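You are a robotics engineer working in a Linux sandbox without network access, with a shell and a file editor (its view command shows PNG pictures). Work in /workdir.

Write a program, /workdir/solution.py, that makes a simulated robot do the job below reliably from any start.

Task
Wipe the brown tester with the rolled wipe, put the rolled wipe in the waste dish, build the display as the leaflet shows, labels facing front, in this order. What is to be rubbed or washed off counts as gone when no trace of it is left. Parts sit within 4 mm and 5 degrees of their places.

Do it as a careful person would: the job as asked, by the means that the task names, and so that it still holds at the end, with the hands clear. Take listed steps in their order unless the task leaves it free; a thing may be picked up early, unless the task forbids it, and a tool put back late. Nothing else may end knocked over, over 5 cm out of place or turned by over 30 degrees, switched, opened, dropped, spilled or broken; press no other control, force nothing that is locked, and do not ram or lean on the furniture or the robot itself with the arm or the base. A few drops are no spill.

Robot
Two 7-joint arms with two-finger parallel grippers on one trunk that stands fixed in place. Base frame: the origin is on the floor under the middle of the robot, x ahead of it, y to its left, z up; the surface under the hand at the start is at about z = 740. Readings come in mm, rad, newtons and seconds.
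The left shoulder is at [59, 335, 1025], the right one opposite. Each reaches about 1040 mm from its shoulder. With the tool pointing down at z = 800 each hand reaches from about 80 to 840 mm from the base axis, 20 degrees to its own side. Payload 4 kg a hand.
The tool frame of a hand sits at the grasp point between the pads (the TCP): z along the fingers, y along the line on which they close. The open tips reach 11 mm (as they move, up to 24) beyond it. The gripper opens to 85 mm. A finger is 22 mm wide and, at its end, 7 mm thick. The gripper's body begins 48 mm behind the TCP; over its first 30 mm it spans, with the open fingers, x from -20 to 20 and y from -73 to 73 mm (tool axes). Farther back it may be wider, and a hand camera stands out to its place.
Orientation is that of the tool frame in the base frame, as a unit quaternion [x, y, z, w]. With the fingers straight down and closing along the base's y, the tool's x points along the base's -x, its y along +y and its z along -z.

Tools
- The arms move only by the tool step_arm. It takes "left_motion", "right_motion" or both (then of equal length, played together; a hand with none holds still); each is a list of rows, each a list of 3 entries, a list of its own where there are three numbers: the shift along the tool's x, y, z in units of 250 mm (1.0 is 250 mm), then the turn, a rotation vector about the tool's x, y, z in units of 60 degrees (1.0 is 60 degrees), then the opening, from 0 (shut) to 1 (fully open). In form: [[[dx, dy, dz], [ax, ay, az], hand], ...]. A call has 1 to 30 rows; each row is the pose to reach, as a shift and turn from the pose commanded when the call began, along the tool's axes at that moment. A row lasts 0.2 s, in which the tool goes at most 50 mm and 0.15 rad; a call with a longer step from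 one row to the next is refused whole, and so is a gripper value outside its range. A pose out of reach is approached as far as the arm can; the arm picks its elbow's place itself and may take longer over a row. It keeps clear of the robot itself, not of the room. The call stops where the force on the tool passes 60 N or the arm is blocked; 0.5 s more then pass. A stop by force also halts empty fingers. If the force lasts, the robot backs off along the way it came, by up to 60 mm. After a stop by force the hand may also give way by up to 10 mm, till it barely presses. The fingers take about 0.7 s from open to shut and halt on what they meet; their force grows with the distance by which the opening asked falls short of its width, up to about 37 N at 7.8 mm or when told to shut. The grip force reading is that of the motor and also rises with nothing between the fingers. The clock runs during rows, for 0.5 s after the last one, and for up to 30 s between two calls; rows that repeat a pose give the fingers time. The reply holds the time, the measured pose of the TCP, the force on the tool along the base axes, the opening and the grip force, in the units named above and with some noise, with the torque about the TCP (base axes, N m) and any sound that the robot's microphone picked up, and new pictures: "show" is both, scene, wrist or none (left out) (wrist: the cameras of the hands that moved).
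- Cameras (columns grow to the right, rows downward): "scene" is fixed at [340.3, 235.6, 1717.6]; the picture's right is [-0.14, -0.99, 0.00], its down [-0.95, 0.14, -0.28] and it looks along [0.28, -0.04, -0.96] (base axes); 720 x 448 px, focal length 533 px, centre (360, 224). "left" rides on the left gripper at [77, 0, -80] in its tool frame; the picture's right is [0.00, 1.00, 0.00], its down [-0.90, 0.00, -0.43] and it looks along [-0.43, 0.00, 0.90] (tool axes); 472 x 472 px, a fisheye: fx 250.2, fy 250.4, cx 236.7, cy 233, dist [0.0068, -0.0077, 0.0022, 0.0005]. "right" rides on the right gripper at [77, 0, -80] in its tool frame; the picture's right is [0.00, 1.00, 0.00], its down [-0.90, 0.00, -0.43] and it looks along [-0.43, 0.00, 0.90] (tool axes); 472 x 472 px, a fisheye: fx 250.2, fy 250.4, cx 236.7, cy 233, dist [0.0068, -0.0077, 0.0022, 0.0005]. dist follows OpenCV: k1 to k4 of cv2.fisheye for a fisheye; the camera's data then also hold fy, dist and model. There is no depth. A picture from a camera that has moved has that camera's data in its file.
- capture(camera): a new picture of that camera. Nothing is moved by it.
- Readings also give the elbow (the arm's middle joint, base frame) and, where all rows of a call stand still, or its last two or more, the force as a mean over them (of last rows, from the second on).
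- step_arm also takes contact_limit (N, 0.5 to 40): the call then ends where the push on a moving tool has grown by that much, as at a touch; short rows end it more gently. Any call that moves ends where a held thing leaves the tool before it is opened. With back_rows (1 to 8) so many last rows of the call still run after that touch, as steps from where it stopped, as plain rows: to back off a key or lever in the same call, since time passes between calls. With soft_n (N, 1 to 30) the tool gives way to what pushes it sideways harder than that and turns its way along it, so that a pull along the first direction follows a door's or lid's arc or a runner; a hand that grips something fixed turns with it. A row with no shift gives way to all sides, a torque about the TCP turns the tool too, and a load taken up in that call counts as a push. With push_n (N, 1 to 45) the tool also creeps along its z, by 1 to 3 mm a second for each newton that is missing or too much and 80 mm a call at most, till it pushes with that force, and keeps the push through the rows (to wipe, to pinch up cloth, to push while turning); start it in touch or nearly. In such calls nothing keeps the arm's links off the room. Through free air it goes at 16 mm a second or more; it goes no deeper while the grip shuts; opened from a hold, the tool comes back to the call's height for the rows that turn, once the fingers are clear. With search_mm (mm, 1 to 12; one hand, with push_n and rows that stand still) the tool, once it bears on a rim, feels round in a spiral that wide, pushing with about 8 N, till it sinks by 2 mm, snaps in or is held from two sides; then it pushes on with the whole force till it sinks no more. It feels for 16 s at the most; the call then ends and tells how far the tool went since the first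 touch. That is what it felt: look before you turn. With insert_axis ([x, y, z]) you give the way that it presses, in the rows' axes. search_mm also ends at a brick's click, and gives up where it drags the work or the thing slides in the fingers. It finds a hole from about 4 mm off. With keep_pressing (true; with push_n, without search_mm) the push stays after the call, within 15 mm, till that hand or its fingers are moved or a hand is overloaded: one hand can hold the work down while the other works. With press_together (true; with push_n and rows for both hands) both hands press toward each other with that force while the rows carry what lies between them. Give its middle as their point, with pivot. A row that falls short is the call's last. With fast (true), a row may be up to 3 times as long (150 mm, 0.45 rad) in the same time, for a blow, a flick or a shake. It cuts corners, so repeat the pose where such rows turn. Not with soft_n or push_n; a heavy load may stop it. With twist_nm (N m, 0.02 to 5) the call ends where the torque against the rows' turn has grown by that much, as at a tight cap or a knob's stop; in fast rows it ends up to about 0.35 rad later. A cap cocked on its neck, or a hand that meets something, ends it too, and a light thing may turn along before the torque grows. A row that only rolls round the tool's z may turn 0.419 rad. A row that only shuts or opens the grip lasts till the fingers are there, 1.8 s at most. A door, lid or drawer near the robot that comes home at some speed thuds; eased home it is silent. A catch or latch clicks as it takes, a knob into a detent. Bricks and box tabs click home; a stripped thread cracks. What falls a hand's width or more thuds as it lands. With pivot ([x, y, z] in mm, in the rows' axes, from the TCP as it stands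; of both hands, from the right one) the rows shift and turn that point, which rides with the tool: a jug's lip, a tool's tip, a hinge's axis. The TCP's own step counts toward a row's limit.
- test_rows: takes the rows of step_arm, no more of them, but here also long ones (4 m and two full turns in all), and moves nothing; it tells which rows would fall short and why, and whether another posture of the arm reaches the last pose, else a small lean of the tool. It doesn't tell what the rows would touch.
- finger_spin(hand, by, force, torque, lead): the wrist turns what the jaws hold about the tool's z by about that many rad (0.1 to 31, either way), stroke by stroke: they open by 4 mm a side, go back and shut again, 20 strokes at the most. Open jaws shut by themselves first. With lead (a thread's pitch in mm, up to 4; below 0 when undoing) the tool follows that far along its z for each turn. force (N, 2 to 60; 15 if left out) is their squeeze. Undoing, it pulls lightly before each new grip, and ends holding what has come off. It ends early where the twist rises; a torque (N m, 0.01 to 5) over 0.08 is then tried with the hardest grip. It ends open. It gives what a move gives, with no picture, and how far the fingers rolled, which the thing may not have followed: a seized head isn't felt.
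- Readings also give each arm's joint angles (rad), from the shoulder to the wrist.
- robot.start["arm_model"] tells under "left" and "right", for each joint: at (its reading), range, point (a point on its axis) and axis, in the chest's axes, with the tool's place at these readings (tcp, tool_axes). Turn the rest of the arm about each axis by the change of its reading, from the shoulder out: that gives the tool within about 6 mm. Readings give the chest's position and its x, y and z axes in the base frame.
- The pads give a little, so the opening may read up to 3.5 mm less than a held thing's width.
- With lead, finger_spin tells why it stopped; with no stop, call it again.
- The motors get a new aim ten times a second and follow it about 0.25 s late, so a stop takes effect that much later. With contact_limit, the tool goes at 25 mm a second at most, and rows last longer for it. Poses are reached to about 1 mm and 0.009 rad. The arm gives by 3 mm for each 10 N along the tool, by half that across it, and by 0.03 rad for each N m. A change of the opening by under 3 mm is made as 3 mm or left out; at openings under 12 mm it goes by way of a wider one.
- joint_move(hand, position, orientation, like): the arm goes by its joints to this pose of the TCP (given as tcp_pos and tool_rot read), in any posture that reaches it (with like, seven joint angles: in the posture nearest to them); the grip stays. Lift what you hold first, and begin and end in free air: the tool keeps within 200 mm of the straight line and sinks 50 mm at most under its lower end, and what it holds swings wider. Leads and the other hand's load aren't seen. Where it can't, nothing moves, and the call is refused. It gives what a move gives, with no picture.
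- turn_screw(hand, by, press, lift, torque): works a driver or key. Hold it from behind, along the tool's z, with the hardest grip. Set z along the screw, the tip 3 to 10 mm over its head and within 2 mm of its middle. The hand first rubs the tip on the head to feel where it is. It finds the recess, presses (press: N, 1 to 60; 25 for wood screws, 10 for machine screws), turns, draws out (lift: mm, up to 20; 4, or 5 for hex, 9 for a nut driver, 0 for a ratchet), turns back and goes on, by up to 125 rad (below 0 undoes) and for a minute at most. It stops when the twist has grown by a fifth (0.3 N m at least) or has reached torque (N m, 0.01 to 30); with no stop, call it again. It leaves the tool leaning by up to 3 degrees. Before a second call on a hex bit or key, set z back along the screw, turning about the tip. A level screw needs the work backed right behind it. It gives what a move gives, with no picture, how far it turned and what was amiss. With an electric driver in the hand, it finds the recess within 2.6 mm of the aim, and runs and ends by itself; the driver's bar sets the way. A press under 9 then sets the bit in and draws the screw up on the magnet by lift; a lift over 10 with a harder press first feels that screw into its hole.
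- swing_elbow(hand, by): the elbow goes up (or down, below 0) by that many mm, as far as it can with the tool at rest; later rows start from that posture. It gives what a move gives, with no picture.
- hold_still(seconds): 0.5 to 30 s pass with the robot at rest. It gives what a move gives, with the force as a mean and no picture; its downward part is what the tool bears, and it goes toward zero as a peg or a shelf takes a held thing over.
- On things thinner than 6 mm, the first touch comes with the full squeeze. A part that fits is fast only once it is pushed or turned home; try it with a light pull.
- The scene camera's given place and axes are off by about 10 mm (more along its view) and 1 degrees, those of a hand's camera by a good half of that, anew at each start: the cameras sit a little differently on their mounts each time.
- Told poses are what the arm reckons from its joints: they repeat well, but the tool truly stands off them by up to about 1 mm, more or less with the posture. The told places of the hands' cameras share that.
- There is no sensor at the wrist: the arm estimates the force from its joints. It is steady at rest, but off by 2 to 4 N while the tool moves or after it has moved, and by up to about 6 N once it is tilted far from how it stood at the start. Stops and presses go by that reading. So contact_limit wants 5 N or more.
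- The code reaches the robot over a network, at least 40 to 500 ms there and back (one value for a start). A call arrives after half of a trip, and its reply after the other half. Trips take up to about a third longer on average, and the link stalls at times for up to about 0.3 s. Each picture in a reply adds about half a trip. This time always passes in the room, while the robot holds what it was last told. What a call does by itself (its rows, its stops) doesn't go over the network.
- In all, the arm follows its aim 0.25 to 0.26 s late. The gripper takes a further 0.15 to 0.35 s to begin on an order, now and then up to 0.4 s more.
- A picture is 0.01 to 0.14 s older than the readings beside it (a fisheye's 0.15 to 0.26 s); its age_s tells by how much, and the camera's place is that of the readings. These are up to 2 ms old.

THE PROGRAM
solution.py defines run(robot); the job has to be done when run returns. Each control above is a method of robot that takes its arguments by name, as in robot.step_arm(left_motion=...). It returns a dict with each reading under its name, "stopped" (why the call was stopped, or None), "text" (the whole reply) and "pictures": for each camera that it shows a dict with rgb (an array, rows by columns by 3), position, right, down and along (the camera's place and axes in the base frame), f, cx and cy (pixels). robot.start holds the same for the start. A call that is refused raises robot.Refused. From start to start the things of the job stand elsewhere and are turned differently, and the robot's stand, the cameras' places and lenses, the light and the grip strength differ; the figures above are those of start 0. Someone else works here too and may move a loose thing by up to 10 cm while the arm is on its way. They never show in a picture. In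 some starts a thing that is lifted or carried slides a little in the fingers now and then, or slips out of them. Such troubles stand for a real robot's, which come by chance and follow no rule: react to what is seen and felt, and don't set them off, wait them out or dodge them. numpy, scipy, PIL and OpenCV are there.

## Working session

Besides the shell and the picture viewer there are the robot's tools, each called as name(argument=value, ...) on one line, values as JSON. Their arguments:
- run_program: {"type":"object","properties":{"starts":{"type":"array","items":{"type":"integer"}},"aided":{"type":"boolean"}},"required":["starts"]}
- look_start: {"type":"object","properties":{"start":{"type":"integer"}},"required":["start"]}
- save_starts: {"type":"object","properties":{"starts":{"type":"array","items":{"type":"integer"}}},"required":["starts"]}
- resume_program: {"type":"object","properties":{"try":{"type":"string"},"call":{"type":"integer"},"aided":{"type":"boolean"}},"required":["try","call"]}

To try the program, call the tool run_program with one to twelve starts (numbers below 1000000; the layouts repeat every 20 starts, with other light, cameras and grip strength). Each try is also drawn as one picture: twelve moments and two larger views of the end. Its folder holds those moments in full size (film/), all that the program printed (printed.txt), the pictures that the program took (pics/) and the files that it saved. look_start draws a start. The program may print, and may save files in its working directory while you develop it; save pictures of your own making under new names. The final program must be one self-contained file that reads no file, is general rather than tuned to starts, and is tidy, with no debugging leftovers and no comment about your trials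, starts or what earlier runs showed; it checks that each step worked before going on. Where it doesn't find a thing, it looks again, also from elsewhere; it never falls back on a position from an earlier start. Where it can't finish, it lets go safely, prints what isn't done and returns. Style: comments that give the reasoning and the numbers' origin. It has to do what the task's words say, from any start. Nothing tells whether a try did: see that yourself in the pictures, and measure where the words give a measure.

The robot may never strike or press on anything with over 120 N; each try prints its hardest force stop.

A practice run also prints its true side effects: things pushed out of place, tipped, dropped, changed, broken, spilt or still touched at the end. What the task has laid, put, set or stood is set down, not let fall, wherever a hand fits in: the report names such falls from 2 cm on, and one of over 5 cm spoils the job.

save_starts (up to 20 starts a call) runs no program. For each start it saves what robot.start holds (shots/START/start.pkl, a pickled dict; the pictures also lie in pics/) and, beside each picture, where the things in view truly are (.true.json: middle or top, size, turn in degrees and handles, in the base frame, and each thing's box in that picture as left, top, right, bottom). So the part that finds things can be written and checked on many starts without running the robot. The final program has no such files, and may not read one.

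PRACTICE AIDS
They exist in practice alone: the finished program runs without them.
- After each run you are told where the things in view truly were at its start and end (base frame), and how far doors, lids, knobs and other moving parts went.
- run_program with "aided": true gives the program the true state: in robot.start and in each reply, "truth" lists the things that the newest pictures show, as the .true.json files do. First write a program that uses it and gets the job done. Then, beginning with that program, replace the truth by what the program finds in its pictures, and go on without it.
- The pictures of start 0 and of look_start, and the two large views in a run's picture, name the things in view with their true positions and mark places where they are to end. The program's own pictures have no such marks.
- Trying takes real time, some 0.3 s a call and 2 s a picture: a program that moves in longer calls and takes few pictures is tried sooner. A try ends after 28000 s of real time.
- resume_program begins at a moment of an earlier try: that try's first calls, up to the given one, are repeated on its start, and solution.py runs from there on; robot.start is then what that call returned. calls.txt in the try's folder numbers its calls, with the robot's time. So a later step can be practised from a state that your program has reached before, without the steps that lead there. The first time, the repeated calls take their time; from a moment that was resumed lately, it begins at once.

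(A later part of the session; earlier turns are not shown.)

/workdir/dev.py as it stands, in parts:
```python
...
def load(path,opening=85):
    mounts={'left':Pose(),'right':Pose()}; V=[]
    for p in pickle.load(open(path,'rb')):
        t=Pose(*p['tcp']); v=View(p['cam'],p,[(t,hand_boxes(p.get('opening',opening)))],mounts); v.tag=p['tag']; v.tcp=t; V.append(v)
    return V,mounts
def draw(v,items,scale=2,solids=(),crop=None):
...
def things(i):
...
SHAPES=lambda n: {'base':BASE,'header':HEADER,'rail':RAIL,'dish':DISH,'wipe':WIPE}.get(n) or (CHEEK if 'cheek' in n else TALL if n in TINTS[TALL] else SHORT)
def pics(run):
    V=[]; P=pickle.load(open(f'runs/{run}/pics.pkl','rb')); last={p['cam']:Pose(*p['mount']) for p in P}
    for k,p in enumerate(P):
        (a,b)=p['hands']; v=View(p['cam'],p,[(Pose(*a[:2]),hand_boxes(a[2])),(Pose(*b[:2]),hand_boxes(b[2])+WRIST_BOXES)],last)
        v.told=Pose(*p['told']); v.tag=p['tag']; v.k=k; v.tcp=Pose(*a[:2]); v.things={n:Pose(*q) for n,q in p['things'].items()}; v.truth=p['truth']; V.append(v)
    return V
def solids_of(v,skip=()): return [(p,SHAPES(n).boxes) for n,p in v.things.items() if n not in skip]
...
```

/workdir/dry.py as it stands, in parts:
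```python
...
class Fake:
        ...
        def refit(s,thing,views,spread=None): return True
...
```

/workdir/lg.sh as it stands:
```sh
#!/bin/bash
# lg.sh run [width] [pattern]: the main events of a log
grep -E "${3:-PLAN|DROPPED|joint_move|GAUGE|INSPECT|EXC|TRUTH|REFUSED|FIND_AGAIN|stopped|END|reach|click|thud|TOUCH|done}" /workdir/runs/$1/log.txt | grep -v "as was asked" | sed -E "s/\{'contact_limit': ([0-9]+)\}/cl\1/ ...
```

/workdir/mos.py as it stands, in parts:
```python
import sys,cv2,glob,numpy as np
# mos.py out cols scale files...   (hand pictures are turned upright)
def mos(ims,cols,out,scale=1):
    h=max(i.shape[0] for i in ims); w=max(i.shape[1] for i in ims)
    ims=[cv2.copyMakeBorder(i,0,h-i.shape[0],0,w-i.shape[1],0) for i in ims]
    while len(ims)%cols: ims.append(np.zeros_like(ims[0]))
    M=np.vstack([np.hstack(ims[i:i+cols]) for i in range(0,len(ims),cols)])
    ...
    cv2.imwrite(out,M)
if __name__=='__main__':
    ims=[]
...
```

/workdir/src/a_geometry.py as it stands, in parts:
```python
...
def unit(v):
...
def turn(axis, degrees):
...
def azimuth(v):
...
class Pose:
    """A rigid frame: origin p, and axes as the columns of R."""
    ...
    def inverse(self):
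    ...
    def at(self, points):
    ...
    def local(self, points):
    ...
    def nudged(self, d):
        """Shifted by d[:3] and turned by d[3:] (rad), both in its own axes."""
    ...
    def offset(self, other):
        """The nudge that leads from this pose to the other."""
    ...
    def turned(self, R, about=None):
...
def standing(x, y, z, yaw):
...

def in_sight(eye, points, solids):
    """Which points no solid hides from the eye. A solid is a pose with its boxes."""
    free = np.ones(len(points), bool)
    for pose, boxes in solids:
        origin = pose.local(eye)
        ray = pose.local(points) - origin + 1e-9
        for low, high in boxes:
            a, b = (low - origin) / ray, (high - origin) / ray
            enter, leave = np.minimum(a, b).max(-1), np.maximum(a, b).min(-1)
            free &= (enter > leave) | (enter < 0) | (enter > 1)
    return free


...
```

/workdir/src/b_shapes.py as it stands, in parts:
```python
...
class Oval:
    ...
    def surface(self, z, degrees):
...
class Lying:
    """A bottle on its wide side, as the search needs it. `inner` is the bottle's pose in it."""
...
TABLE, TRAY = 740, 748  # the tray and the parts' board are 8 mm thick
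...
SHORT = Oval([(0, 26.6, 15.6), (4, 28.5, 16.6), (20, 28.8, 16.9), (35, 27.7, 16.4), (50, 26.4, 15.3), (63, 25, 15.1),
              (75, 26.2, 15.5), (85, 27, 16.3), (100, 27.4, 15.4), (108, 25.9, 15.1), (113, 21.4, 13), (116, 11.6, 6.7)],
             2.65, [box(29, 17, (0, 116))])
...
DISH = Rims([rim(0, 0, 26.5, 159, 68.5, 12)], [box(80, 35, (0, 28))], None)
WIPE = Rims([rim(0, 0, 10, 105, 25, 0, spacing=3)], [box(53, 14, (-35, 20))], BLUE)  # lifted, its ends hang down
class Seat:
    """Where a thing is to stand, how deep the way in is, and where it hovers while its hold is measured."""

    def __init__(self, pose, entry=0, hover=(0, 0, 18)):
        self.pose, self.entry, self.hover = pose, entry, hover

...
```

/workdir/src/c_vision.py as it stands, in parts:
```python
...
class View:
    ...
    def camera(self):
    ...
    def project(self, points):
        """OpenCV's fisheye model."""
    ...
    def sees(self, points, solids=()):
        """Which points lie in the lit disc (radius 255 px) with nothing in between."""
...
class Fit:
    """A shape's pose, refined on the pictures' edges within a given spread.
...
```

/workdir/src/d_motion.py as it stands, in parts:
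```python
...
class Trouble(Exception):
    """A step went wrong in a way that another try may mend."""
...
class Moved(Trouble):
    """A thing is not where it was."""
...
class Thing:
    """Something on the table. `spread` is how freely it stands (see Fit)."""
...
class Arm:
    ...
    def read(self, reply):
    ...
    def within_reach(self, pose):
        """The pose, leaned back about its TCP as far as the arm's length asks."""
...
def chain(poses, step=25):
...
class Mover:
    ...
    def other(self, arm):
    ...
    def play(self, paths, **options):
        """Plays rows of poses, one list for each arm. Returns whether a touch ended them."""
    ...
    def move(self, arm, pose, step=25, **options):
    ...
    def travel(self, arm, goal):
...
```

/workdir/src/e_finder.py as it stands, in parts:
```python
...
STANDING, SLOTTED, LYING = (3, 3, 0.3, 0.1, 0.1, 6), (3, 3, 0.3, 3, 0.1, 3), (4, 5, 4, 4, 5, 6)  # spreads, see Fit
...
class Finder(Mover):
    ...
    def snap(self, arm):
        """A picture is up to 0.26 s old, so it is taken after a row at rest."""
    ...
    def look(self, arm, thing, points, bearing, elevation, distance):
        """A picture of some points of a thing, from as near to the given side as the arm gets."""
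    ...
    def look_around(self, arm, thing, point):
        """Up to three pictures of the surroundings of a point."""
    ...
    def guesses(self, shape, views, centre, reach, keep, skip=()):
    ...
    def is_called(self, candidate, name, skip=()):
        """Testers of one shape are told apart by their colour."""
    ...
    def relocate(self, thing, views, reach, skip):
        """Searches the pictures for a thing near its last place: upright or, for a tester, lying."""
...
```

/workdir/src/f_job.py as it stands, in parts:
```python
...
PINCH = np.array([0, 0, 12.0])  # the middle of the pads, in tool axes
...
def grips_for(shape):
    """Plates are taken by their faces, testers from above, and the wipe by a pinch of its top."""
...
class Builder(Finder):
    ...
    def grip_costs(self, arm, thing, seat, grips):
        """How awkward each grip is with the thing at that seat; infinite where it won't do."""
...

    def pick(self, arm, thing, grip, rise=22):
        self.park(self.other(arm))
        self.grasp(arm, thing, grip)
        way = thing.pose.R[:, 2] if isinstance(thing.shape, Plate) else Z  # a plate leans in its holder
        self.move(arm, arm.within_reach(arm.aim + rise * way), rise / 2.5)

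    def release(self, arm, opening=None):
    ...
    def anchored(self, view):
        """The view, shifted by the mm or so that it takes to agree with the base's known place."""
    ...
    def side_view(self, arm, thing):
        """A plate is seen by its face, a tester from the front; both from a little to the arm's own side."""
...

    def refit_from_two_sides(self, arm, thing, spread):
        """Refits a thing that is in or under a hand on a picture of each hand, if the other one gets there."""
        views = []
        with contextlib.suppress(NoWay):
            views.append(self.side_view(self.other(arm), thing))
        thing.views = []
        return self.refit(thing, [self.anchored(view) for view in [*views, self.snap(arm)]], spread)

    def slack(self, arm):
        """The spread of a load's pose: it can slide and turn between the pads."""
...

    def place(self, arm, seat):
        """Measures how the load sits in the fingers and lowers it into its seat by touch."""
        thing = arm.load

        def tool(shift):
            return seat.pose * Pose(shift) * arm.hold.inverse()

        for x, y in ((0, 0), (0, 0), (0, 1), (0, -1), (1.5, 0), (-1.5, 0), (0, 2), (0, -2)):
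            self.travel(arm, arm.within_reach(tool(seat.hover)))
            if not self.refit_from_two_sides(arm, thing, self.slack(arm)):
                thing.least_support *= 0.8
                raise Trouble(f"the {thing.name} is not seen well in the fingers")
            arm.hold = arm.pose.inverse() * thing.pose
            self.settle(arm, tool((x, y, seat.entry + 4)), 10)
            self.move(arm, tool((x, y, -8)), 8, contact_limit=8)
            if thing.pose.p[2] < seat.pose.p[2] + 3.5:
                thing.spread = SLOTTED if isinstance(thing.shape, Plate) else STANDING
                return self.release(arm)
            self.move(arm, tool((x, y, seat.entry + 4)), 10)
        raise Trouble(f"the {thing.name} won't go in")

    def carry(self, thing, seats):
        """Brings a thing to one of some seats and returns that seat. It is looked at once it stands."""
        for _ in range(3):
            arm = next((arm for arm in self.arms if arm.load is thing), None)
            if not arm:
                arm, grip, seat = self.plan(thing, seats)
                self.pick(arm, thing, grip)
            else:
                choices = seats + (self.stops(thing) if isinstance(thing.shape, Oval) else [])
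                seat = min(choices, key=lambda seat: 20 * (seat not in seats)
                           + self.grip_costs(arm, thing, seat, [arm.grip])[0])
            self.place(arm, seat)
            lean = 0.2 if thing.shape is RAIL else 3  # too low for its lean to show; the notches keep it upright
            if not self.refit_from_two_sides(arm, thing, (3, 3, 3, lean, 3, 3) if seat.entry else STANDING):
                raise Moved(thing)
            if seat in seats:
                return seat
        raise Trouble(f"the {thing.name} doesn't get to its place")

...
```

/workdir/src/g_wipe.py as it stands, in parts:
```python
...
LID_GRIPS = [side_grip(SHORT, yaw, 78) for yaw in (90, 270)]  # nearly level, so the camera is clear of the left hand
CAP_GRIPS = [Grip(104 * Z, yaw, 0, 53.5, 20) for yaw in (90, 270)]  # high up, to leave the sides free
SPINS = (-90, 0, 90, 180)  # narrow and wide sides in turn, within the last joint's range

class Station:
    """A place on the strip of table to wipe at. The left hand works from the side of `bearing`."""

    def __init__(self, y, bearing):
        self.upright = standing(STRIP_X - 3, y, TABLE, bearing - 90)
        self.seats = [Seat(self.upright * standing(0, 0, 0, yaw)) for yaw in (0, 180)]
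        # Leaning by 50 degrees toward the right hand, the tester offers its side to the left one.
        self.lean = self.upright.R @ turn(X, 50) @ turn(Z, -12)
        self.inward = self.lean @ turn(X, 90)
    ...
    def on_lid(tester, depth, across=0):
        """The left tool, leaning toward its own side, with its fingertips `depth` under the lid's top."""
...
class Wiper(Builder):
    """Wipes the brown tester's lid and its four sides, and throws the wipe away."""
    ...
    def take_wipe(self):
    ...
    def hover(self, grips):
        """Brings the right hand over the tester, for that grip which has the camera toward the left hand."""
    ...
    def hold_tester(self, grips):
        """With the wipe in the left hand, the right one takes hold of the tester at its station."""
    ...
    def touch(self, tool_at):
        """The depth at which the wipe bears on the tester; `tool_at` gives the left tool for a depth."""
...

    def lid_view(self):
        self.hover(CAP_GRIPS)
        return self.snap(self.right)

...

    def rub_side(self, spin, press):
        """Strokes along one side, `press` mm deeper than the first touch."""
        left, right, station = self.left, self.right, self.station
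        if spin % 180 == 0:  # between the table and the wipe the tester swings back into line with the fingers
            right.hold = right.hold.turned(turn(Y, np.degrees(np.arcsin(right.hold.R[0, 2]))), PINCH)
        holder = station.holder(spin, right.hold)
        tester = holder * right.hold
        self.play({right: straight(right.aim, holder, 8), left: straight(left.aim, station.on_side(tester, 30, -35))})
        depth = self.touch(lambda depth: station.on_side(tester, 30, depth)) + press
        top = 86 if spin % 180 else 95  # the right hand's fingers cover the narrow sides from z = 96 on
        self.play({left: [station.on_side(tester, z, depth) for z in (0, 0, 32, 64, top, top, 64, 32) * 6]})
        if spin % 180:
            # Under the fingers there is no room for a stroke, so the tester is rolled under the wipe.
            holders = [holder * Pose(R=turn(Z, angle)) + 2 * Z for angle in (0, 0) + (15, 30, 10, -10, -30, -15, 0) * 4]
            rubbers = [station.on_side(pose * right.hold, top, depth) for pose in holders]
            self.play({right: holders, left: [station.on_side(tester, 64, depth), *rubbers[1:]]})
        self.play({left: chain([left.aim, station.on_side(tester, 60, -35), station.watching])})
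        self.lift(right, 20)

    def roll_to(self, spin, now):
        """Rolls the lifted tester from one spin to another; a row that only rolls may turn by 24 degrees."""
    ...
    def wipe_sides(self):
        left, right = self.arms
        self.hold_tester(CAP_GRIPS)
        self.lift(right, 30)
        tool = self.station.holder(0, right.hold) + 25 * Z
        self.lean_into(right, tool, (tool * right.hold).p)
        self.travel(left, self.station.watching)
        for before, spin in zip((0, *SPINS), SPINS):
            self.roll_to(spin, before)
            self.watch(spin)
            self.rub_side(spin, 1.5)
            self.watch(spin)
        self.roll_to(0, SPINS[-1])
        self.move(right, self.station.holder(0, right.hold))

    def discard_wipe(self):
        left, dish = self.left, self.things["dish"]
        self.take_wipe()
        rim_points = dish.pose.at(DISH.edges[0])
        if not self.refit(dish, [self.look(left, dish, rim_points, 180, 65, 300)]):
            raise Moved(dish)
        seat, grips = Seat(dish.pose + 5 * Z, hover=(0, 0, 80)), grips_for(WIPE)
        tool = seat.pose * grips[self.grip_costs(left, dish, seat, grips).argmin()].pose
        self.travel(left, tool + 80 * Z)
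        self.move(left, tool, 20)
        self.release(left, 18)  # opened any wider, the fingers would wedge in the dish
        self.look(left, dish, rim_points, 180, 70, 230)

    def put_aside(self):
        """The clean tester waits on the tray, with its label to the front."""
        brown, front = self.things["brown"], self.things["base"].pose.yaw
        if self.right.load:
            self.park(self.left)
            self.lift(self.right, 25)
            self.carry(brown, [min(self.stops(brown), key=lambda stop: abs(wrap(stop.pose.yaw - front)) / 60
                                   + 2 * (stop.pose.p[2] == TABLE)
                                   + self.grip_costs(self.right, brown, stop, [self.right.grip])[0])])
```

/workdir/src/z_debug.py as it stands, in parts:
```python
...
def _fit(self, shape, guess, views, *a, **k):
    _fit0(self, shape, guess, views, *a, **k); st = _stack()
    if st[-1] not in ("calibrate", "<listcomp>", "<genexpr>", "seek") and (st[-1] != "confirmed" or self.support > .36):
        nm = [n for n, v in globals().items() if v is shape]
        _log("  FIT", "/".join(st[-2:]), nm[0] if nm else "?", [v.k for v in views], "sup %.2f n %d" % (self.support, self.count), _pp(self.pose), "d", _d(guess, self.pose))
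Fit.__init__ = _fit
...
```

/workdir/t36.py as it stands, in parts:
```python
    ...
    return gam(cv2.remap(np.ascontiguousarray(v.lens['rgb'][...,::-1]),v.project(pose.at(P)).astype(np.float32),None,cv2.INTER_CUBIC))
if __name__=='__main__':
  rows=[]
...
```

View /workdir/v/a.png

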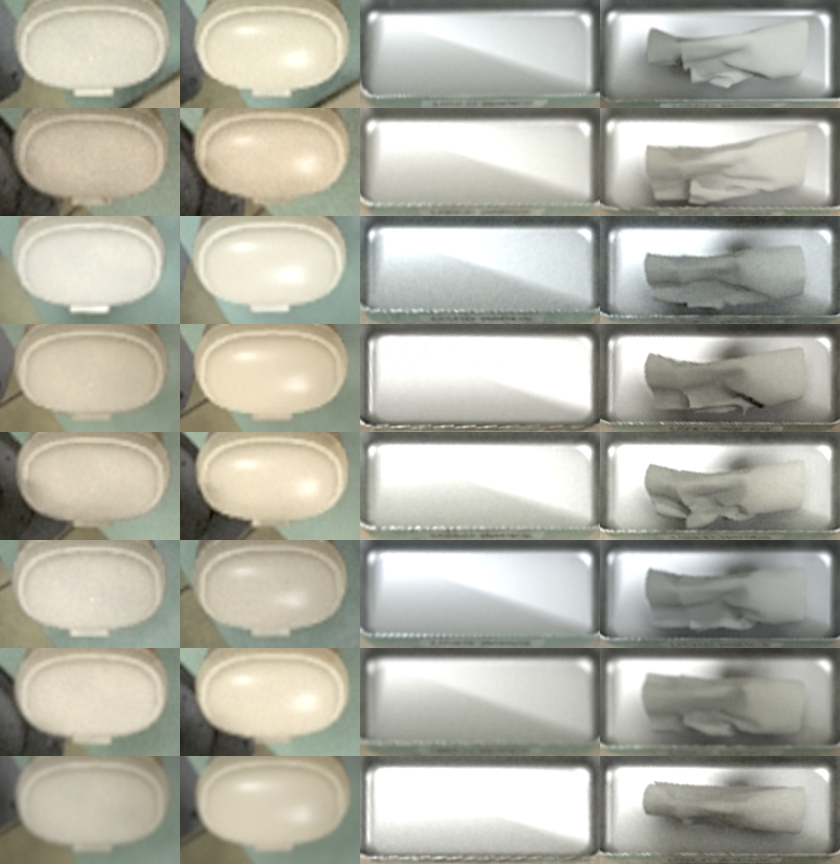

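```bash
cd /workdir && cp -r src src_023 && python3 - <<'E'
import re
def sub(f,a,b,c=1):
    s=open(f).read(); assert s.count(a)>=1,(f,a); open(f,'w').write(s.replace(a,b) if c==0 else s.replace(a,b,c))
f='src/f_job.py'
s=open(f).read()
i=s.index('    def refit_from_two_sides'); j=s.index('    def place(self')
s=s[:i]+'''    def two_views(self, arm, thing):
        """Pictures of a thing that is in or under a hand: one of each hand, if the other one gets there."""
        views, thing.views = [], []
        with contextlib.suppress(NoWay):
            views.append(self.side_view(self.other(arm), thing))
        return [self.anchored(view) for view in [*views, self.snap(arm)]]

    def gauge(self, arm, views):
        """The load's pose as the pictures show it. Between the pads it can swing, and slide as far as they are long."""
        thing, closing = arm.load, np.abs(arm.hold.R[1])  # the fingers' line, in the load's axes
        spread = (*(4 - 3.3 * closing), *(0.3 + 4 * closing + 2.2 * Z * isinstance(thing.shape, Oval)))
        solids, fits = self.solids(skip=[thing]), []
        for slide, swing in itertools.product(range(-7, 29, 7), range(-12, 13, 6)):
            guess = (thing.pose * Pose(-slide * Z)).turned(turn(arm.pose.R[:, 1], swing), arm.pose.at(PINCH))
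            fit = Fit(thing.shape, guess, views, spread, solids, (4, 3, 2, 1.5))
            fits.append((fit.support - 0.004 * (abs(slide) + abs(swing)), fit.pose))  # in doubt it has stayed put
        fit = Fit(thing.shape, max(fits, key=lambda entry: entry[0])[1], views, spread, solids, (2, 1.5, 1, 1))
        if fit.support < thing.least_support or fit.count < 20:
            thing.least_support *= 0.8
            raise Trouble(f"the {thing.name} is not seen well in the fingers")
        return fit.pose

'''+s[j:]
open(f,'w').write(s)
sub(f,'''            if not self.refit_from_two_sides(arm, thing, self.slack(arm)):
                thing.least_support *= 0.8
                raise Trouble(f"the {thing.name} is not seen well in the fingers")
            arm.hold = arm.pose.inverse() * thing.pose
''','''            seen = self.gauge(arm, self.two_views(arm, thing))
            arm.hold = arm.pose.inverse() * seen
''')
sub(f,'''            if not self.refit_from_two_sides(arm, thing, (3, 3, 3, lean, 3, 3) if seat.entry else STANDING):''','''            if not self.refit(thing, self.two_views(arm, thing), (3, 3, 3, lean, 3, 3) if seat.entry else STANDING):''')
sub(f,'def pick(self, arm, thing, grip, rise=22):','def pick(self, arm, thing, grip, rise=45):')
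sub(f,'''        self.move(arm, arm.within_reach(arm.aim + rise * way), rise / 2.5)''','''        self.move(arm, arm.within_reach(arm.aim + rise * way), rise / 3.5)''')
sub('src/b_shapes.py','hover=(0, 0, 18)','hover=(0, 0, 30)')

f='src/g_wipe.py'
s=open(f).read()
i=s.index('    def lid_view'); j=s.index('    def rub_side')
s=s[:i]+'''    def rub_lid(self, press):
        """Strokes across the lid, `press` mm deeper than the first touch."""
        left, brown = self.left, self.things["brown"]
        self.hold_tester(LID_GRIPS)
        above = Station.on_lid(brown.pose, -50)
        self.move(left, above)
        depth = self.touch(lambda depth: Station.on_lid(brown.pose, depth)) + press
        # The arm lags by a row, so each end of a stroke is given twice.
        strokes = [Station.on_lid(brown.pose, depth, across) for across in (20, 20, -20, -20) * 6 + (0,)]
        self.play({left: strokes + chain([strokes[-1], above, self.station.waiting])})
        self.release(self.right)

    def lid_is_clean(self):
        """Dust is matt. The highlights of a clean lid are 15 % brighter than the rest, those of a dusty one 7 %."""
        brown = self.things["brown"]
        self.hover(CAP_GRIPS)
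        view = self.snap(self.right)
        if not self.refit(brown, [view]):
            raise Moved(brown)
        points = level_grid(20, 11, SHORT.height - 1)
        points = points[np.linalg.norm(points[..., :2] / (20, 11), axis=-1) < 1]
        brightness = view.colours(view.project(brown.pose.at(points))).mean(-1)
        return np.percentile(brightness, 98) > 1.11 * np.median(brightness)

    def wipe_lid(self):
        for press in (0.5, 1.5):
            self.rub_lid(press)
            if self.lid_is_clean():
                return
        self.doubts.append("dust may be left on the brown tester's lid")

    def watch(self, spin):
        """The colours of the side that is up, by height (mm) and angle.

        The picture of a narrow side also tells how the tester sits in the fingers.
        """
        view = self.snap(self.left)
        pose = self.gauge(self.right, [view])
        if spin % 180:
            self.right.hold = self.right.pose.inverse() * pose
        middle = 90 * round(azimuth(pose.local(view.camera.p)) / 90)
        points = SHORT.surface(np.arange(100)[:, None], middle + np.arange(-30, 31, 3))
        return view.colours(view.project(pose.at(points))) + 1

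    def side_is_clean(self, spin, white):
        """Dust turns the brown grey. In blueness, clean skin is 0.58 or more under the label's white, dusty 0.46."""
        colours = self.watch(spin)
        label = 4 + np.diff(np.median(colours[4:19, :, 1], 1)).argmax()  # the height at which the label begins
        bands = ((8, 22), (30, 48), (56, 72), (82, 88)) if spin % 180 else ((label - 3, label - 1), (81, 87))
        return all(blueness(colours[low:high]) < white - 0.54 for low, high in bands)

'''+s[j:]
open(f,'w').write(s)
sub(f,'''(15, 30, 10, -10, -30, -15, 0) * 4]''','''(15, 30, 10, -10, -30, -15, 0) * 5]''')
sub(f,'''        for before, spin in zip((0, *SPINS), SPINS):
            self.roll_to(spin, before)
            self.watch(spin)
            self.rub_side(spin, 1.5)
            self.watch(spin)
''','''        white = blueness(self.watch(0)[20:32])  # the label's plain lower part
        for before, spin in zip((0, *SPINS), SPINS):
            self.roll_to(spin, before)
            if spin % 180:
                self.watch(spin)
            for press in (1.5, 2.5, 3.5):
                self.rub_side(spin, press)
                if self.side_is_clean(spin, white):
                    break
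            else:
                self.doubts.append("dust may be left on a side of the brown tester")
''')
s=open(f).read()
i=s.index('    def discard_wipe'); j=s.index('    def put_aside')
s=s[:i]+'''    def dish_is_filled(self, bearing):
        """The wipe's creases show: the log brightness changes by 0.028 a mm or more, on the bare floor by 0.015."""
        dish = self.things["dish"]
        view = self.look(self.left, dish, dish.pose.at(DISH.edges[0]), bearing, 70, 230)
        brightness = np.log(view.colours(view.project(dish.pose.at(level_grid(60, 20, 8)))).mean(-1) + 10)
        return np.hypot(*np.gradient(cv2.GaussianBlur(brightness, (0, 0), 1.5))).mean() > 0.021

    def discard_wipe(self):
        left, dish, wipe = self.left, self.things["dish"], self.things["wipe"]
        self.take_wipe()
        if not self.refit(dish, [self.look(left, dish, dish.pose.at(DISH.edges[0]), 180, 65, 300)]):
            raise Moved(dish)
        seat, grips = Seat(dish.pose + 5 * Z, hover=(0, 0, 80)), grips_for(WIPE)
        tool = seat.pose * grips[self.grip_costs(left, dish, seat, grips).argmin()].pose
        self.travel(left, tool + 80 * Z)
        self.move(left, tool, 20)
        self.release(left, 18)  # opened any wider, the fingers would wedge in the dish
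        with contextlib.suppress(NoWay):
            if self.dish_is_filled(180) or self.dish_is_filled(120):
                return
        if self.relocate(wipe, self.look_around(left, wipe, dish.pose.p), 200, [wipe]):
            raise Trouble("the wipe fell beside the dish")
        self.doubts.append("the wipe was not seen in the dish")

'''+s[j:]
s=s.replace('''class Station:''','''def blueness(colours):
    return np.median(np.log(colours[..., 2] / colours[..., 0]))


class Station:''',1)
open(f,'w').write(s)
sub('src/a_geometry.py','''def in_sight(''','''def level_grid(x, y, z):
    """Points a mm apart, from -x to x and from -y to y, at height z."""
    return np.stack(np.broadcast_arrays(np.arange(-x, x + 1)[:, None], np.arange(-y, y + 1), z), -1)


def in_sight(''')
E
cat > t42.py <<'E'
from dev import *
class A: pass
for s in (160,42,45,47,48,52,55,59):
    run=f'023_start{s}'; V=pics(run); P=pickle.load(open(f'runs/{run}/pics.pkl','rb'))
    o=[]
    for v in V:
        if 'discard_wipe' in v.tag:
            b=np.log(v.colours(v.project(v.things['dish'].at(level_grid(60,20,8)))).mean(-1)+10); o.append('%.3f'%np.hypot(*np.gradient(cv2.GaussianBlur(b,(0,0),1.5))).mean())
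    W=[v for v in V if 'fit' in P[v.k]]; res=[]
    for k,v in enumerate(W):
        j=Wiper.__new__(Wiper); j.things={n:Thing(n,SHAPES(n),p,STANDING) for n,p in v.things.items()}; a=A(); a.pose=Pose(*P[v.k]['hands'][1][:2]); a.load=j.things['brown']; a.hold=a.pose.inverse()*a.load.pose
        j.right=a; j.left=None; j.snap=lambda arm: v; g=j.gauge(a,[v]); d=Pose(*P[v.k]['fit']).offset(g)
        c=j.watch(0); res.append((c,np.abs(d[:3]).max(),np.degrees(np.abs(d[3:]).max())))
    white=blueness(res[2][0][20:32]); t=[]
    for k,(c,a,b) in enumerate(res):
        label=4+np.diff(np.median(c[4:19,:,1],1)).argmax(); bands=((8,22),(30,48),(56,72),(82,88)) if k//2%2==0 else ((label-3,label-1),(81,87))
        t.append('%d'%(100*min(white-blueness(c[l:h]) for l,h in bands)))
    print(s,*o,'| before',*t[::2],'after',*t[1::2],'| dev',*['%.0f/%.0f'%r[1:] for r in res])
E
python3 t42.py
```

```text
160 0.014 0.031 | before 5 9 7 -2 after 63 63 20 64 | dev 0/0 0/0 1/1 0/0 0/0 0/0 0/0 0/0
42 0.014 0.028 | before 3 8 6 -3 after 63 63 62 61 | dev 0/0 0/0 0/0 1/1 0/0 0/0 1/1 1/1
45 0.014 0.036 | before 4 9 7 -2 after 63 61 62 60 | dev 0/0 0/1 1/0 0/1 0/0 0/0 0/0 0/1
47 0.010 0.041 | before 4 7 8 -1 after 64 62 65 62 | dev 0/1 0/1 0/1 0/0 0/0 0/0 1/0 0/1
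48 0.013 0.038 | before 5 8 7 -2 after 61 60 61 62 | dev 0/0 2/2 2/2 0/0 3/0 2/0 0/0 0/0
52 0.015 0.034 | before 4 7 6 -2 after 63 59 62 59 | dev 0/1 0/1 0/0 1/0 1/1 0/0 0/1 1/1
55 0.014 0.031 | before 3 7 6 -3 after 63 62 63 61 | dev 0/0 0/0 1/0 0/0 0/1 0/1 0/0 0/1
59 0.011 0.041 | before 5 7 7 -2 after 64 61 64 62 | dev 0/1 0/1 0/1 1/1 0/0 0/0 0/0 0/0
```

```bash
cd /workdir && cat > t43.py <<'E'
from dev import *
def job(v):
    j=Wiper.__new__(Wiper); j.things={n:Thing(n,SHAPES(n),p,STANDING) for n,p in v.things.items()}; return j
ims=[]
for run,ks,name in (('023_start52',(43,44,45),'brown'),('021_start27',(85,86,87),None),('023_start47',(85,86,87),'teal')):
    V=pics(run); W=[V[k] for k in ks]; print(run,[w.tag[-40:] for w in W][:1]); 
    for t in W[-1].truth:
        if 'tester' in t['name'] and 'lid' not in t['name']: print('  ',t['name'],t['centre'],t.get('yaw'),t.get('tilt'))
    ims.append(np.hstack([cv2.resize(draw(w,[],1),None,fx=.9,fy=.9) for w in W]))
cv2.imwrite('v/a.png',np.vstack(ims))
E
python3 t43.py; ./lg.sh 023_start52 200 "DROPPED|FIT.*(find_again|confirmed)|EXC" | awk -F'#' '{split($2,a," "); if(a[1]>150) print}' | head -20
```

```text
023_start52 ['sist/recover/find_again/look_around/look']
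   brown tester [642.0, -218.0, 765.0] -149.0 91
   pink tester [750.0, -325.0, 816.0] 151.0 0
   teal tester [731.0, -133.0, 816.0] -67.0 0
   orange tester [727.0, -220.0, 816.0] -74.0 0
   grey tester [673.0, -337.0, 801.0] -77.0 0
021_start27 ['sist/recover/find_again/look_around/look']
   brown tester [605.0, -196.0, 765.0] -86.0 91
   pink tester [648.0, 84.0, 847.0] -92.0 0
   teal tester [790.0, -212.0, 769.0] 105.0 79
   orange tester [667.0, -283.0, 816.0] -22.0 0
   grey tester [601.0, -354.0, 801.0] -75.0 0
023_start47 ['sist/recover/find_again/look_around/look']
   brown tester [548.0, -198.0, 801.0] -90.0 0
   pink tester [647.0, 84.0, 847.0] -90.0 0
   teal tester [631.0, 17.0, 826.0] -92.0 31
   orange tester [667.0, -283.0, 816.0] -22.0 0
   grey tester [601.0, -354.0, 801.0] -75.0 0
#179 DROPPED brown carry/place/travel/play [array([ 453.7, 520.9, 1009.2]), array([ 590.2, -167.3, 885. ])]
#179 EXC in put_aside Dropped the brown is not where it was
#186 FIT recover/find_again SHORT [43, 44, 45] sup 0.16 n 430 (590.0 -166.2 748.0 y-86.2 t0.0) d [-1.9 1.4 0. 0. -0. 4.1]
#186 FIT recover/find_again TALL [43, 44, 45] sup 0.79 n 427 (730.1 -133.1 747.5 y-68.2 t0.1) d [-0.1 0. -0.4 0. -0. -1.6]
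#186 FIT recover/find_again TALL [43, 44, 45] sup 0.71 n 405 (725.7 -220.2 747.8 y-74.9 t0.0) d [-0.1 -0. -0.4 0. 0. -0.8]
#186 FIT recover/find_again SHORT [43, 44, 45] sup 0.30 n 318 (658.0 -313.8 747.8 y-67.6 t0.1) d [-1.7 -4.3 -0. 0. 0. 2.1]
#186 FIT relocate/confirmed SHORT [43, 44, 45] sup 0.54 n 401 (672.9 -267.9 758.3 y-149.1 t85.1) d [ 5.7 -2.6 -1.6 -4.9 -0.9 7.6]
#186 FIT relocate/confirmed SHORT [43, 44, 45] sup 0.40 n 394 (684.4 -281.0 758.1 y-149.6 t90.3) d [ 2.8 -2.8 0.1 0.2 -1. 13.5]
#186 FIT relocate/confirmed SHORT [43, 44, 45] sup 0.48 n 408 (615.5 -168.1 761.4 y34.1 t95.2) d [ -2.5 0.5 2.4 5.1 2.1 -10.9]
#186 FIT relocate/confirmed SHORT [43, 44, 45] sup 0.48 n 412 (625.2 -180.0 752.6 y30.3 t89.3) d [ -0.6 -8.3 -1.2 -0.6 -1.1 -16.3]
#186 FIT relocate/confirmed SHORT [43, 44, 45] sup 0.41 n 391 (659.7 -250.0 771.2 y-149.6 t86.7) d [ 1.3 -6.7 0.4 -3.8 -1.8 23.9]
#186 FIT relocate/confirmed SHORT [43, 44, 45] sup 0.37 n 396 (613.9 -174.6 769.3 y36.6 t89.1) d [ -3.1 -8.6 0.3 -1.7 5.2 -16.3]
#186 FIT relocate/confirmed SHORT [43, 44, 45] sup 0.41 n 398 (602.0 -155.2 777.5 y31.3 t95.4) d [-0.9 -0.4 4.7 5.4 -0.2 -1.4]
#186 FIT relocate/confirmed SHORT [43, 44, 45] sup 0.77 n 280 (672.3 -337.1 747.8 y-74.0 t0.0) d [ 4.3 2.2 -0.2 -0. -0. -5.9]
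#186 FIT relocate/confirmed SHORT [43, 44, 45] sup 0.54 n 272 (677.1 -343.6 740.2 y-75.5 t0.0) d [-2. 1.3 0.2 0. 0. -7.4]
#186 FIT relocate/confirmed SHORT [43, 44, 45] sup 0.57 n 283 (673.6 -338.0 740.2 y-74.5 t0.0) d [ 5.3 -3.2 0.2 0. 0. -6.4]
#186 FIT relocate/confirmed SHORT [43, 44, 45] sup 0.54 n 398 (673.1 -267.9 758.2 y-148.9 t84.9) d [ 5.7 -2.7 -1.9 -5.2 -0.8 9.2]
#186 FIT relocate/confirmed SHORT [43, 44, 45] sup 0.40 n 394 (684.4 -281.0 758.0 y-149.6 t90.3) d [ 3. -2.9 -0.1 0.2 -1.1 13.4]
#186 FIT relocate/confirmed SHORT [43, 44, 45] sup 0.48 n 408 (615.6 -168.0 761.0 y34.0 t95.0) d [ -2.5 0.1 2.6 4.8 2. -11. ]
#186 FIT relocate/confirmed SHORT [43, 44, 45] sup 0.48 n 418 (625.6 -179.9 752.5 y30.0 t89.3) d [ -0.4 -8.4 -0.9 -0.5 -1.3 -17.1]
```

View /workdir/v/a.png

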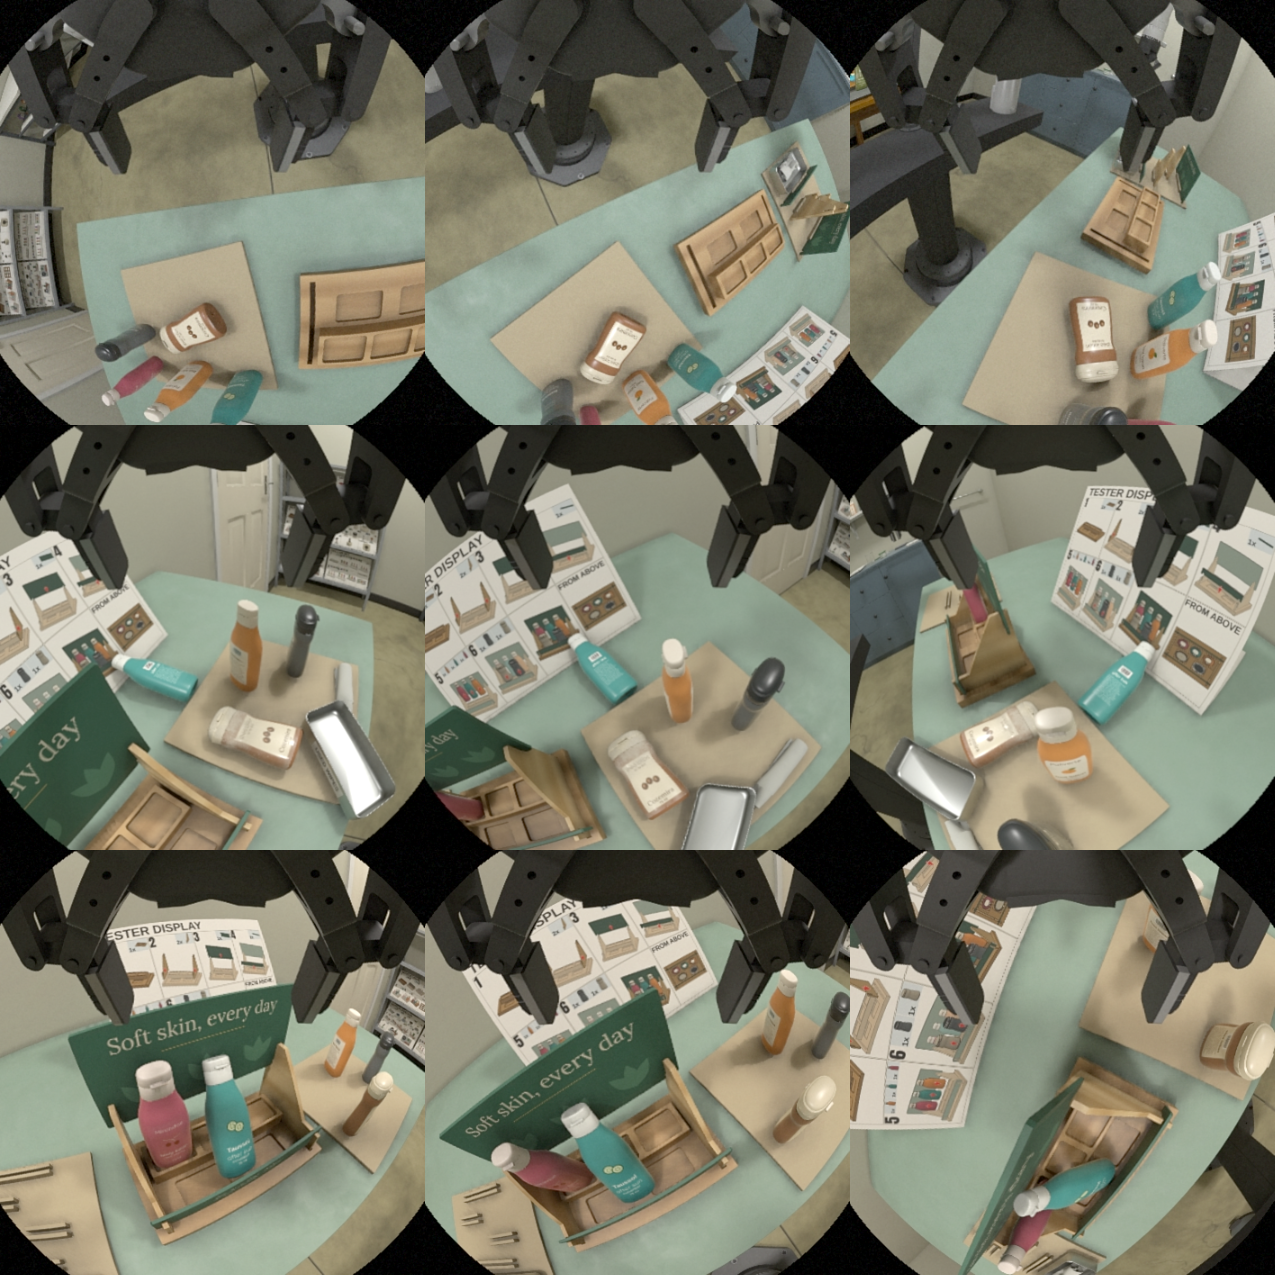

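```bash
cd /workdir && cat > t44.py <<'E'
from dev import *
def job(v):
    j=Wiper.__new__(Wiper); j.things={n:Thing(n,SHAPES(n),p,STANDING) for n,p in v.things.items()}; return j
def hop(shape,pose,views,solids,rng,n=30):
    best=Fit(shape,pose,views,LYING,solids,(4,2,1.5))
    for k in range(n):
        mid=Pose(shape.height/2*Z); d=rng.normal(size=6)*(5,5,6,.12,.08,.15)
        f=Fit(shape,(best.pose*mid).nudged(d)*mid.inverse(),views,LYING,solids,(4,2,1.5))
        if f.support>best.support: best=f
    return best
for run,ks,name,also in (('023_start52',(43,44,45),'brown',['grey']),('021_start27',(85,86,87),'teal',['brown']),('021_start27',(85,86,87),'brown',['teal']),('023_start47',(85,86,87),'teal',[])):
    V=pics(run); W=[V[k] for k in ks]; j=job(W[0]); th=j.things[name]; skip=[th]+[j.things[a] for a in also]; solids=j.solids(skip=skip); sh=th.shape
    t=[t for t in W[-1].truth if t['name']==name+' tester'][0]; print(run,name,t['centre'],t['yaw'],t['tilt'],'last',th.pose.p)
    ly=Lying(sh); t0=time.time(); G=[]
    for level in (TABLE+6,):
        G+=[pose*standing(0,0,0,yaw)*ly.inner for pose in j.guesses(ly,W,(*th.pose.p[:2],level),(200,200),5,skip) for yaw in (0,180)]
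    print(' search',time.time()-t0); rng=np.random.default_rng(0)
    for g in G:
        t0=time.time(); f0=Fit(sh,g,W,LYING,solids); f=hop(sh,g,W,solids,rng); c=Thing(None,sh,f.pose,LYING,W)
        print('  %.2f -> %.2f'%(f0.support,f.support),f.count,f.pose.at((0,0,sh.height*.47)).round(),'tilt %.0f'%f.pose.tilt,j.is_called(c,name,skip),'%.1fs'%(time.time()-t0))
E
python3 t44.py
```

```text
023_start52 brown [642.0, -218.0, 765.0] -149.0 91 last [ 588.65 -168.17  748.  ]
 search 0.2178490161895752
  0.30 -> 0.83 17 [593.   8. 745.] tilt 94 False 0.7s
  0.30 -> 0.42 267 [587.   1. 762.] tilt 76 False 0.7s
  0.34 -> 0.45 374 [615. -13. 777.] tilt 91 False 0.8s
  0.36 -> 0.51 175 [610. -17. 762.] tilt 82 False 0.7s
  0.30 -> 0.87 24 [602.  23. 744.] tilt 98 False 0.7s
  0.35 -> 0.48 245 [585.  55. 766.] tilt 98 False 0.8s
  0.49 -> 0.83 5 [616. -14. 740.] tilt 99 False 0.6s
  0.37 -> 0.77 26 [609. -24. 747.] tilt 90 False 0.7s
  0.24 -> 0.40 261 [634. -14. 769.] tilt 75 True 0.7s
  0.30 -> 0.61 15 [637. -24. 745.] tilt 102 False 0.7s
021_start27 teal [790.0, -212.0, 769.0] 105.0 79 last [ 684.19 -200.77  748.2 ]
 search 0.22493910789489746
  0.33 -> 0.39 368 [ 498. -217.  763.] tilt 75 False 0.8s
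  0.32 -> 0.37 362 [ 477. -215.  776.] tilt 82 False 0.8s
  0.34 -> 0.34 354 [ 507. -166.  757.] tilt 99 False 0.8s
  0.33 -> 0.34 382 [ 509. -168.  756.] tilt 76 False 0.8s
  0.49 -> 0.52 474 [ 876. -257.  750.] tilt 88 False 0.9s
  0.45 -> 0.44 479 [ 862. -250.  767.] tilt 97 False 0.9s
  0.43 -> 0.51 347 [857. -99. 767.] tilt 87 False 0.8s
  0.49 -> 0.51 350 [845. -95. 767.] tilt 91 False 0.9s
  0.24 -> 0.25 433 [ 740. -178.  763.] tilt 81 False 0.8s
  0.25 -> 0.26 439 [ 739. -171.  759.] tilt 90 False 0.9s
021_start27 brown [605.0, -196.0, 765.0] -86.0 91 last [ 548.44 -200.21  749.61]
 search 0.20126032829284668
  0.46 -> 0.52 324 [ 498. -224.  781.] tilt 88 False 0.8s
  0.47 -> 0.48 340 [ 492. -225.  776.] tilt 85 False 0.8s
  0.39 -> 0.45 366 [ 611. -193.  765.] tilt 82 False 0.8s
  0.49 -> 0.51 379 [ 607. -196.  763.] tilt 91 False 0.8s
  0.39 -> 0.47 316 [ 494. -216.  761.] tilt 86 False 0.7s
  0.36 -> 0.47 333 [ 494. -224.  775.] tilt 82 False 0.7s
  0.29 -> 0.35 371 [ 541. -188.  767.] tilt 97 False 0.8s
  0.28 -> 0.35 353 [ 533. -182.  768.] tilt 78 True 0.8s
  0.27 -> 0.28 369 [ 753. -259.  754.] tilt 79 False 0.8s
  0.26 -> 0.32 357 [ 751. -249.  739.] tilt 93 False 0.8s
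023_start47 teal [631.0, 17.0, 826.0] -92.0 31 last [649.11  20.93 775.04]
 search 0.23607492446899414
  0.41 -> 0.77 74 [600.  16. 754.] tilt 92 False 0.7s
  0.48 -> 0.98 3 [608.  21. 743.] tilt 83 False 0.7s
  0.46 -> 0.53 32 [594.  19. 751.] tilt 101 False 0.8s
  0.34 -> 0.86 13 [596.  19. 745.] tilt 83 False 0.7s
  0.40 -> 0.88 3 [608. -32. 746.] tilt 97 False 0.7s
  0.43 -> 0.53 219 [595. -23. 769.] tilt 59 False 0.8s
  0.37 -> 0.59 92 [600. -35. 758.] tilt 95 False 0.7s
  0.39 -> 0.47 89 [608. -21. 750.] tilt 112 False 0.7s
  0.09 -> 0.51 66 [593. -22. 752.] tilt 86 False 0.7s
  0.07 -> 0.52 80 [579. -43. 725.] tilt 103 False 0.7s
```

```bash
cd /workdir && cat > t45.py <<'E'
from dev import *
def job(v):
    j=Wiper.__new__(Wiper); j.things={n:Thing(n,SHAPES(n),p,STANDING) for n,p in v.things.items()}; return j

def skin_samples(shape, pose, views, solids):
    points, normals = pose.at(shape.skin[:, ::2]), shape.normals[:, ::2] @ pose.R.T
    cap = shape.skin[:, ::2, 2] > shape.height - 18
    seen = [(view.colours(view.project(points)), view.sees(points, solids) & ((unit(view.camera.p - points) * normals).sum(-1) > 0.5)) for view in views]
    return [np.concatenate([colours[clear & (cap == part)] for colours, clear in seen]) for part in (False, True)]

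def likeness(view, samples):
    def bins(colours):
        r, g, b = np.moveaxis(np.log(colours + 4), -1, 0)
        return tuple(np.clip(v, 0, 63).astype(int) for v in (32 + (r - g) / 0.04, 32 + (b - g) / 0.04, g / 0.2))
    def density(colours):
        counts = np.zeros((64, 64, 32)); np.add.at(counts, bins(colours), 1)
        return ndimage.gaussian_filter(counts / counts.sum(), (1, 1, 2))
    own = density(samples)
    return (own / (own + K*density(view.image) + 1e-6))[bins(view.image)].astype(np.float32)
K=3
def tumble(shape, palette, views, centre, reach):
    rng = np.random.default_rng(0)
    points = shape.surface(np.linspace(6, shape.height - 5, 9)[:, None], np.arange(0, 360, 60)).reshape(-1, 3) * (0.85, 0.85, 1)
    cap = points[:, 2] > shape.height - 18
    points = points - shape.height / 2 * Z
    maps = [np.stack([likeness(view, samples) for samples in palette]) for view in views]
    middles = rng.uniform((centre[0] - reach, centre[1] - reach, TABLE + 15), (centre[0] + reach, centre[1] + reach, TABLE + 110), (20000, 3))
    turns = Rotation.random(20000, random_state=0)
    for size in 0.8 ** np.arange(14):
        cloud = middles[:, None] + points @ turns.as_matrix().transpose(0, 2, 1)
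        scores = 0
        for view, like in zip(views, maps):
            u, v = np.clip(view.project(cloud).round().astype(int), 0, 471).transpose(2, 0, 1)
            scores = scores + like[cap * 1, v, u].mean(1) / len(views)
        best = np.argsort(-scores)[:200].repeat(10)
        found = Pose(middles[best[0]], turns[best[0]].as_matrix()) * Pose(-shape.height / 2 * Z), scores.max()
        middles = middles[best] + rng.normal(0, 12 * size, (2000, 3))
        turns = turns[best] * Rotation.from_rotvec(rng.normal(0, size, (2000, 3)) * (0.5, 0.5, 1))
    return *found, maps
if __name__=='__main__':
  ims=[]
  for run,ks,name,also in (('023_start52',(43,44,45),'brown',['grey']),('021_start27',(85,86,87),'teal',['brown']),('021_start27',(85,86,87),'brown',['teal']),('023_start47',(85,86,87),'teal',[])):
    V=pics(run); W=[V[k] for k in ks]; j=job(W[0]); th=j.things[name]; skip=[th]+[j.things[a] for a in also]; solids=j.solids(skip=skip); sh=th.shape
    first=next(v for v in V if name in v.things and 'survey' not in v.tag); S=[v for v in V[:first.k] if v.hand=='right']
    pal=skin_samples(sh,first.things[name],S,solids_of(first,[name]))
    t=[t for t in W[-1].truth if t['name']==name+' tester'][0]; print(run,name,t['centre'],t['yaw'],t['tilt'],[len(p) for p in pal])
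    t0=time.time(); g,sc,maps=tumble(sh,pal,W,th.pose.p,200); print('  %.2f'%sc,g.at((0,0,sh.height*.47)).round(),'tilt %.0f yaw %.0f'%(g.tilt,g.yaw),'%.1fs'%(time.time()-t0))
    f=Fit(sh,g,W,LYING,solids); print('  sup %.2f'%f.support,f.count,f.pose.at((0,0,sh.height*.47)).round(),'tilt %.0f yaw %.0f'%(f.pose.tilt,f.pose.yaw),j.is_called(Thing(None,sh,f.pose,LYING,W),name,skip))
    m=maps[1]; ims.append(np.hstack([cv2.resize((np.stack([m[1],m[1],m[0]],-1)*255).astype(np.uint8)[::-1,::-1],(280,280))]+[draw(w,[(sh,f.pose)],2,crop=140) for w in W]))
  cv2.imwrite('v/a.png',np.vstack(ims))
E
python3 t45.py
```

```text
023_start52 brown [642.0, -218.0, 765.0] -149.0 91 [494, 434]
  0.56 [ 722. -254.  765.] tilt 42 yaw 116 0.7s
  sup 0.24 267 [ 725. -254.  764.] tilt 44 yaw 103 False
021_start27 teal [790.0, -212.0, 769.0] 105.0 79 [1207, 277]
  0.80 [ 785. -212.  771.] tilt 84 yaw -76 0.6s
  sup 0.64 478 [ 790. -213.  768.] tilt 79 yaw -75 True
021_start27 brown [605.0, -196.0, 765.0] -86.0 91 [421, 428]
  0.61 [622. -45. 840.] tilt 61 yaw -41 0.6s
  sup 0.31 270 [624. -48. 846.] tilt 61 yaw -49 False
023_start47 teal [631.0, 17.0, 826.0] -92.0 31 [1134, 236]
  0.82 [625.  17. 816.] tilt 29 yaw 73 0.6s
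  sup 0.80 455 [630.  17. 826.] tilt 31 yaw 89 True
```

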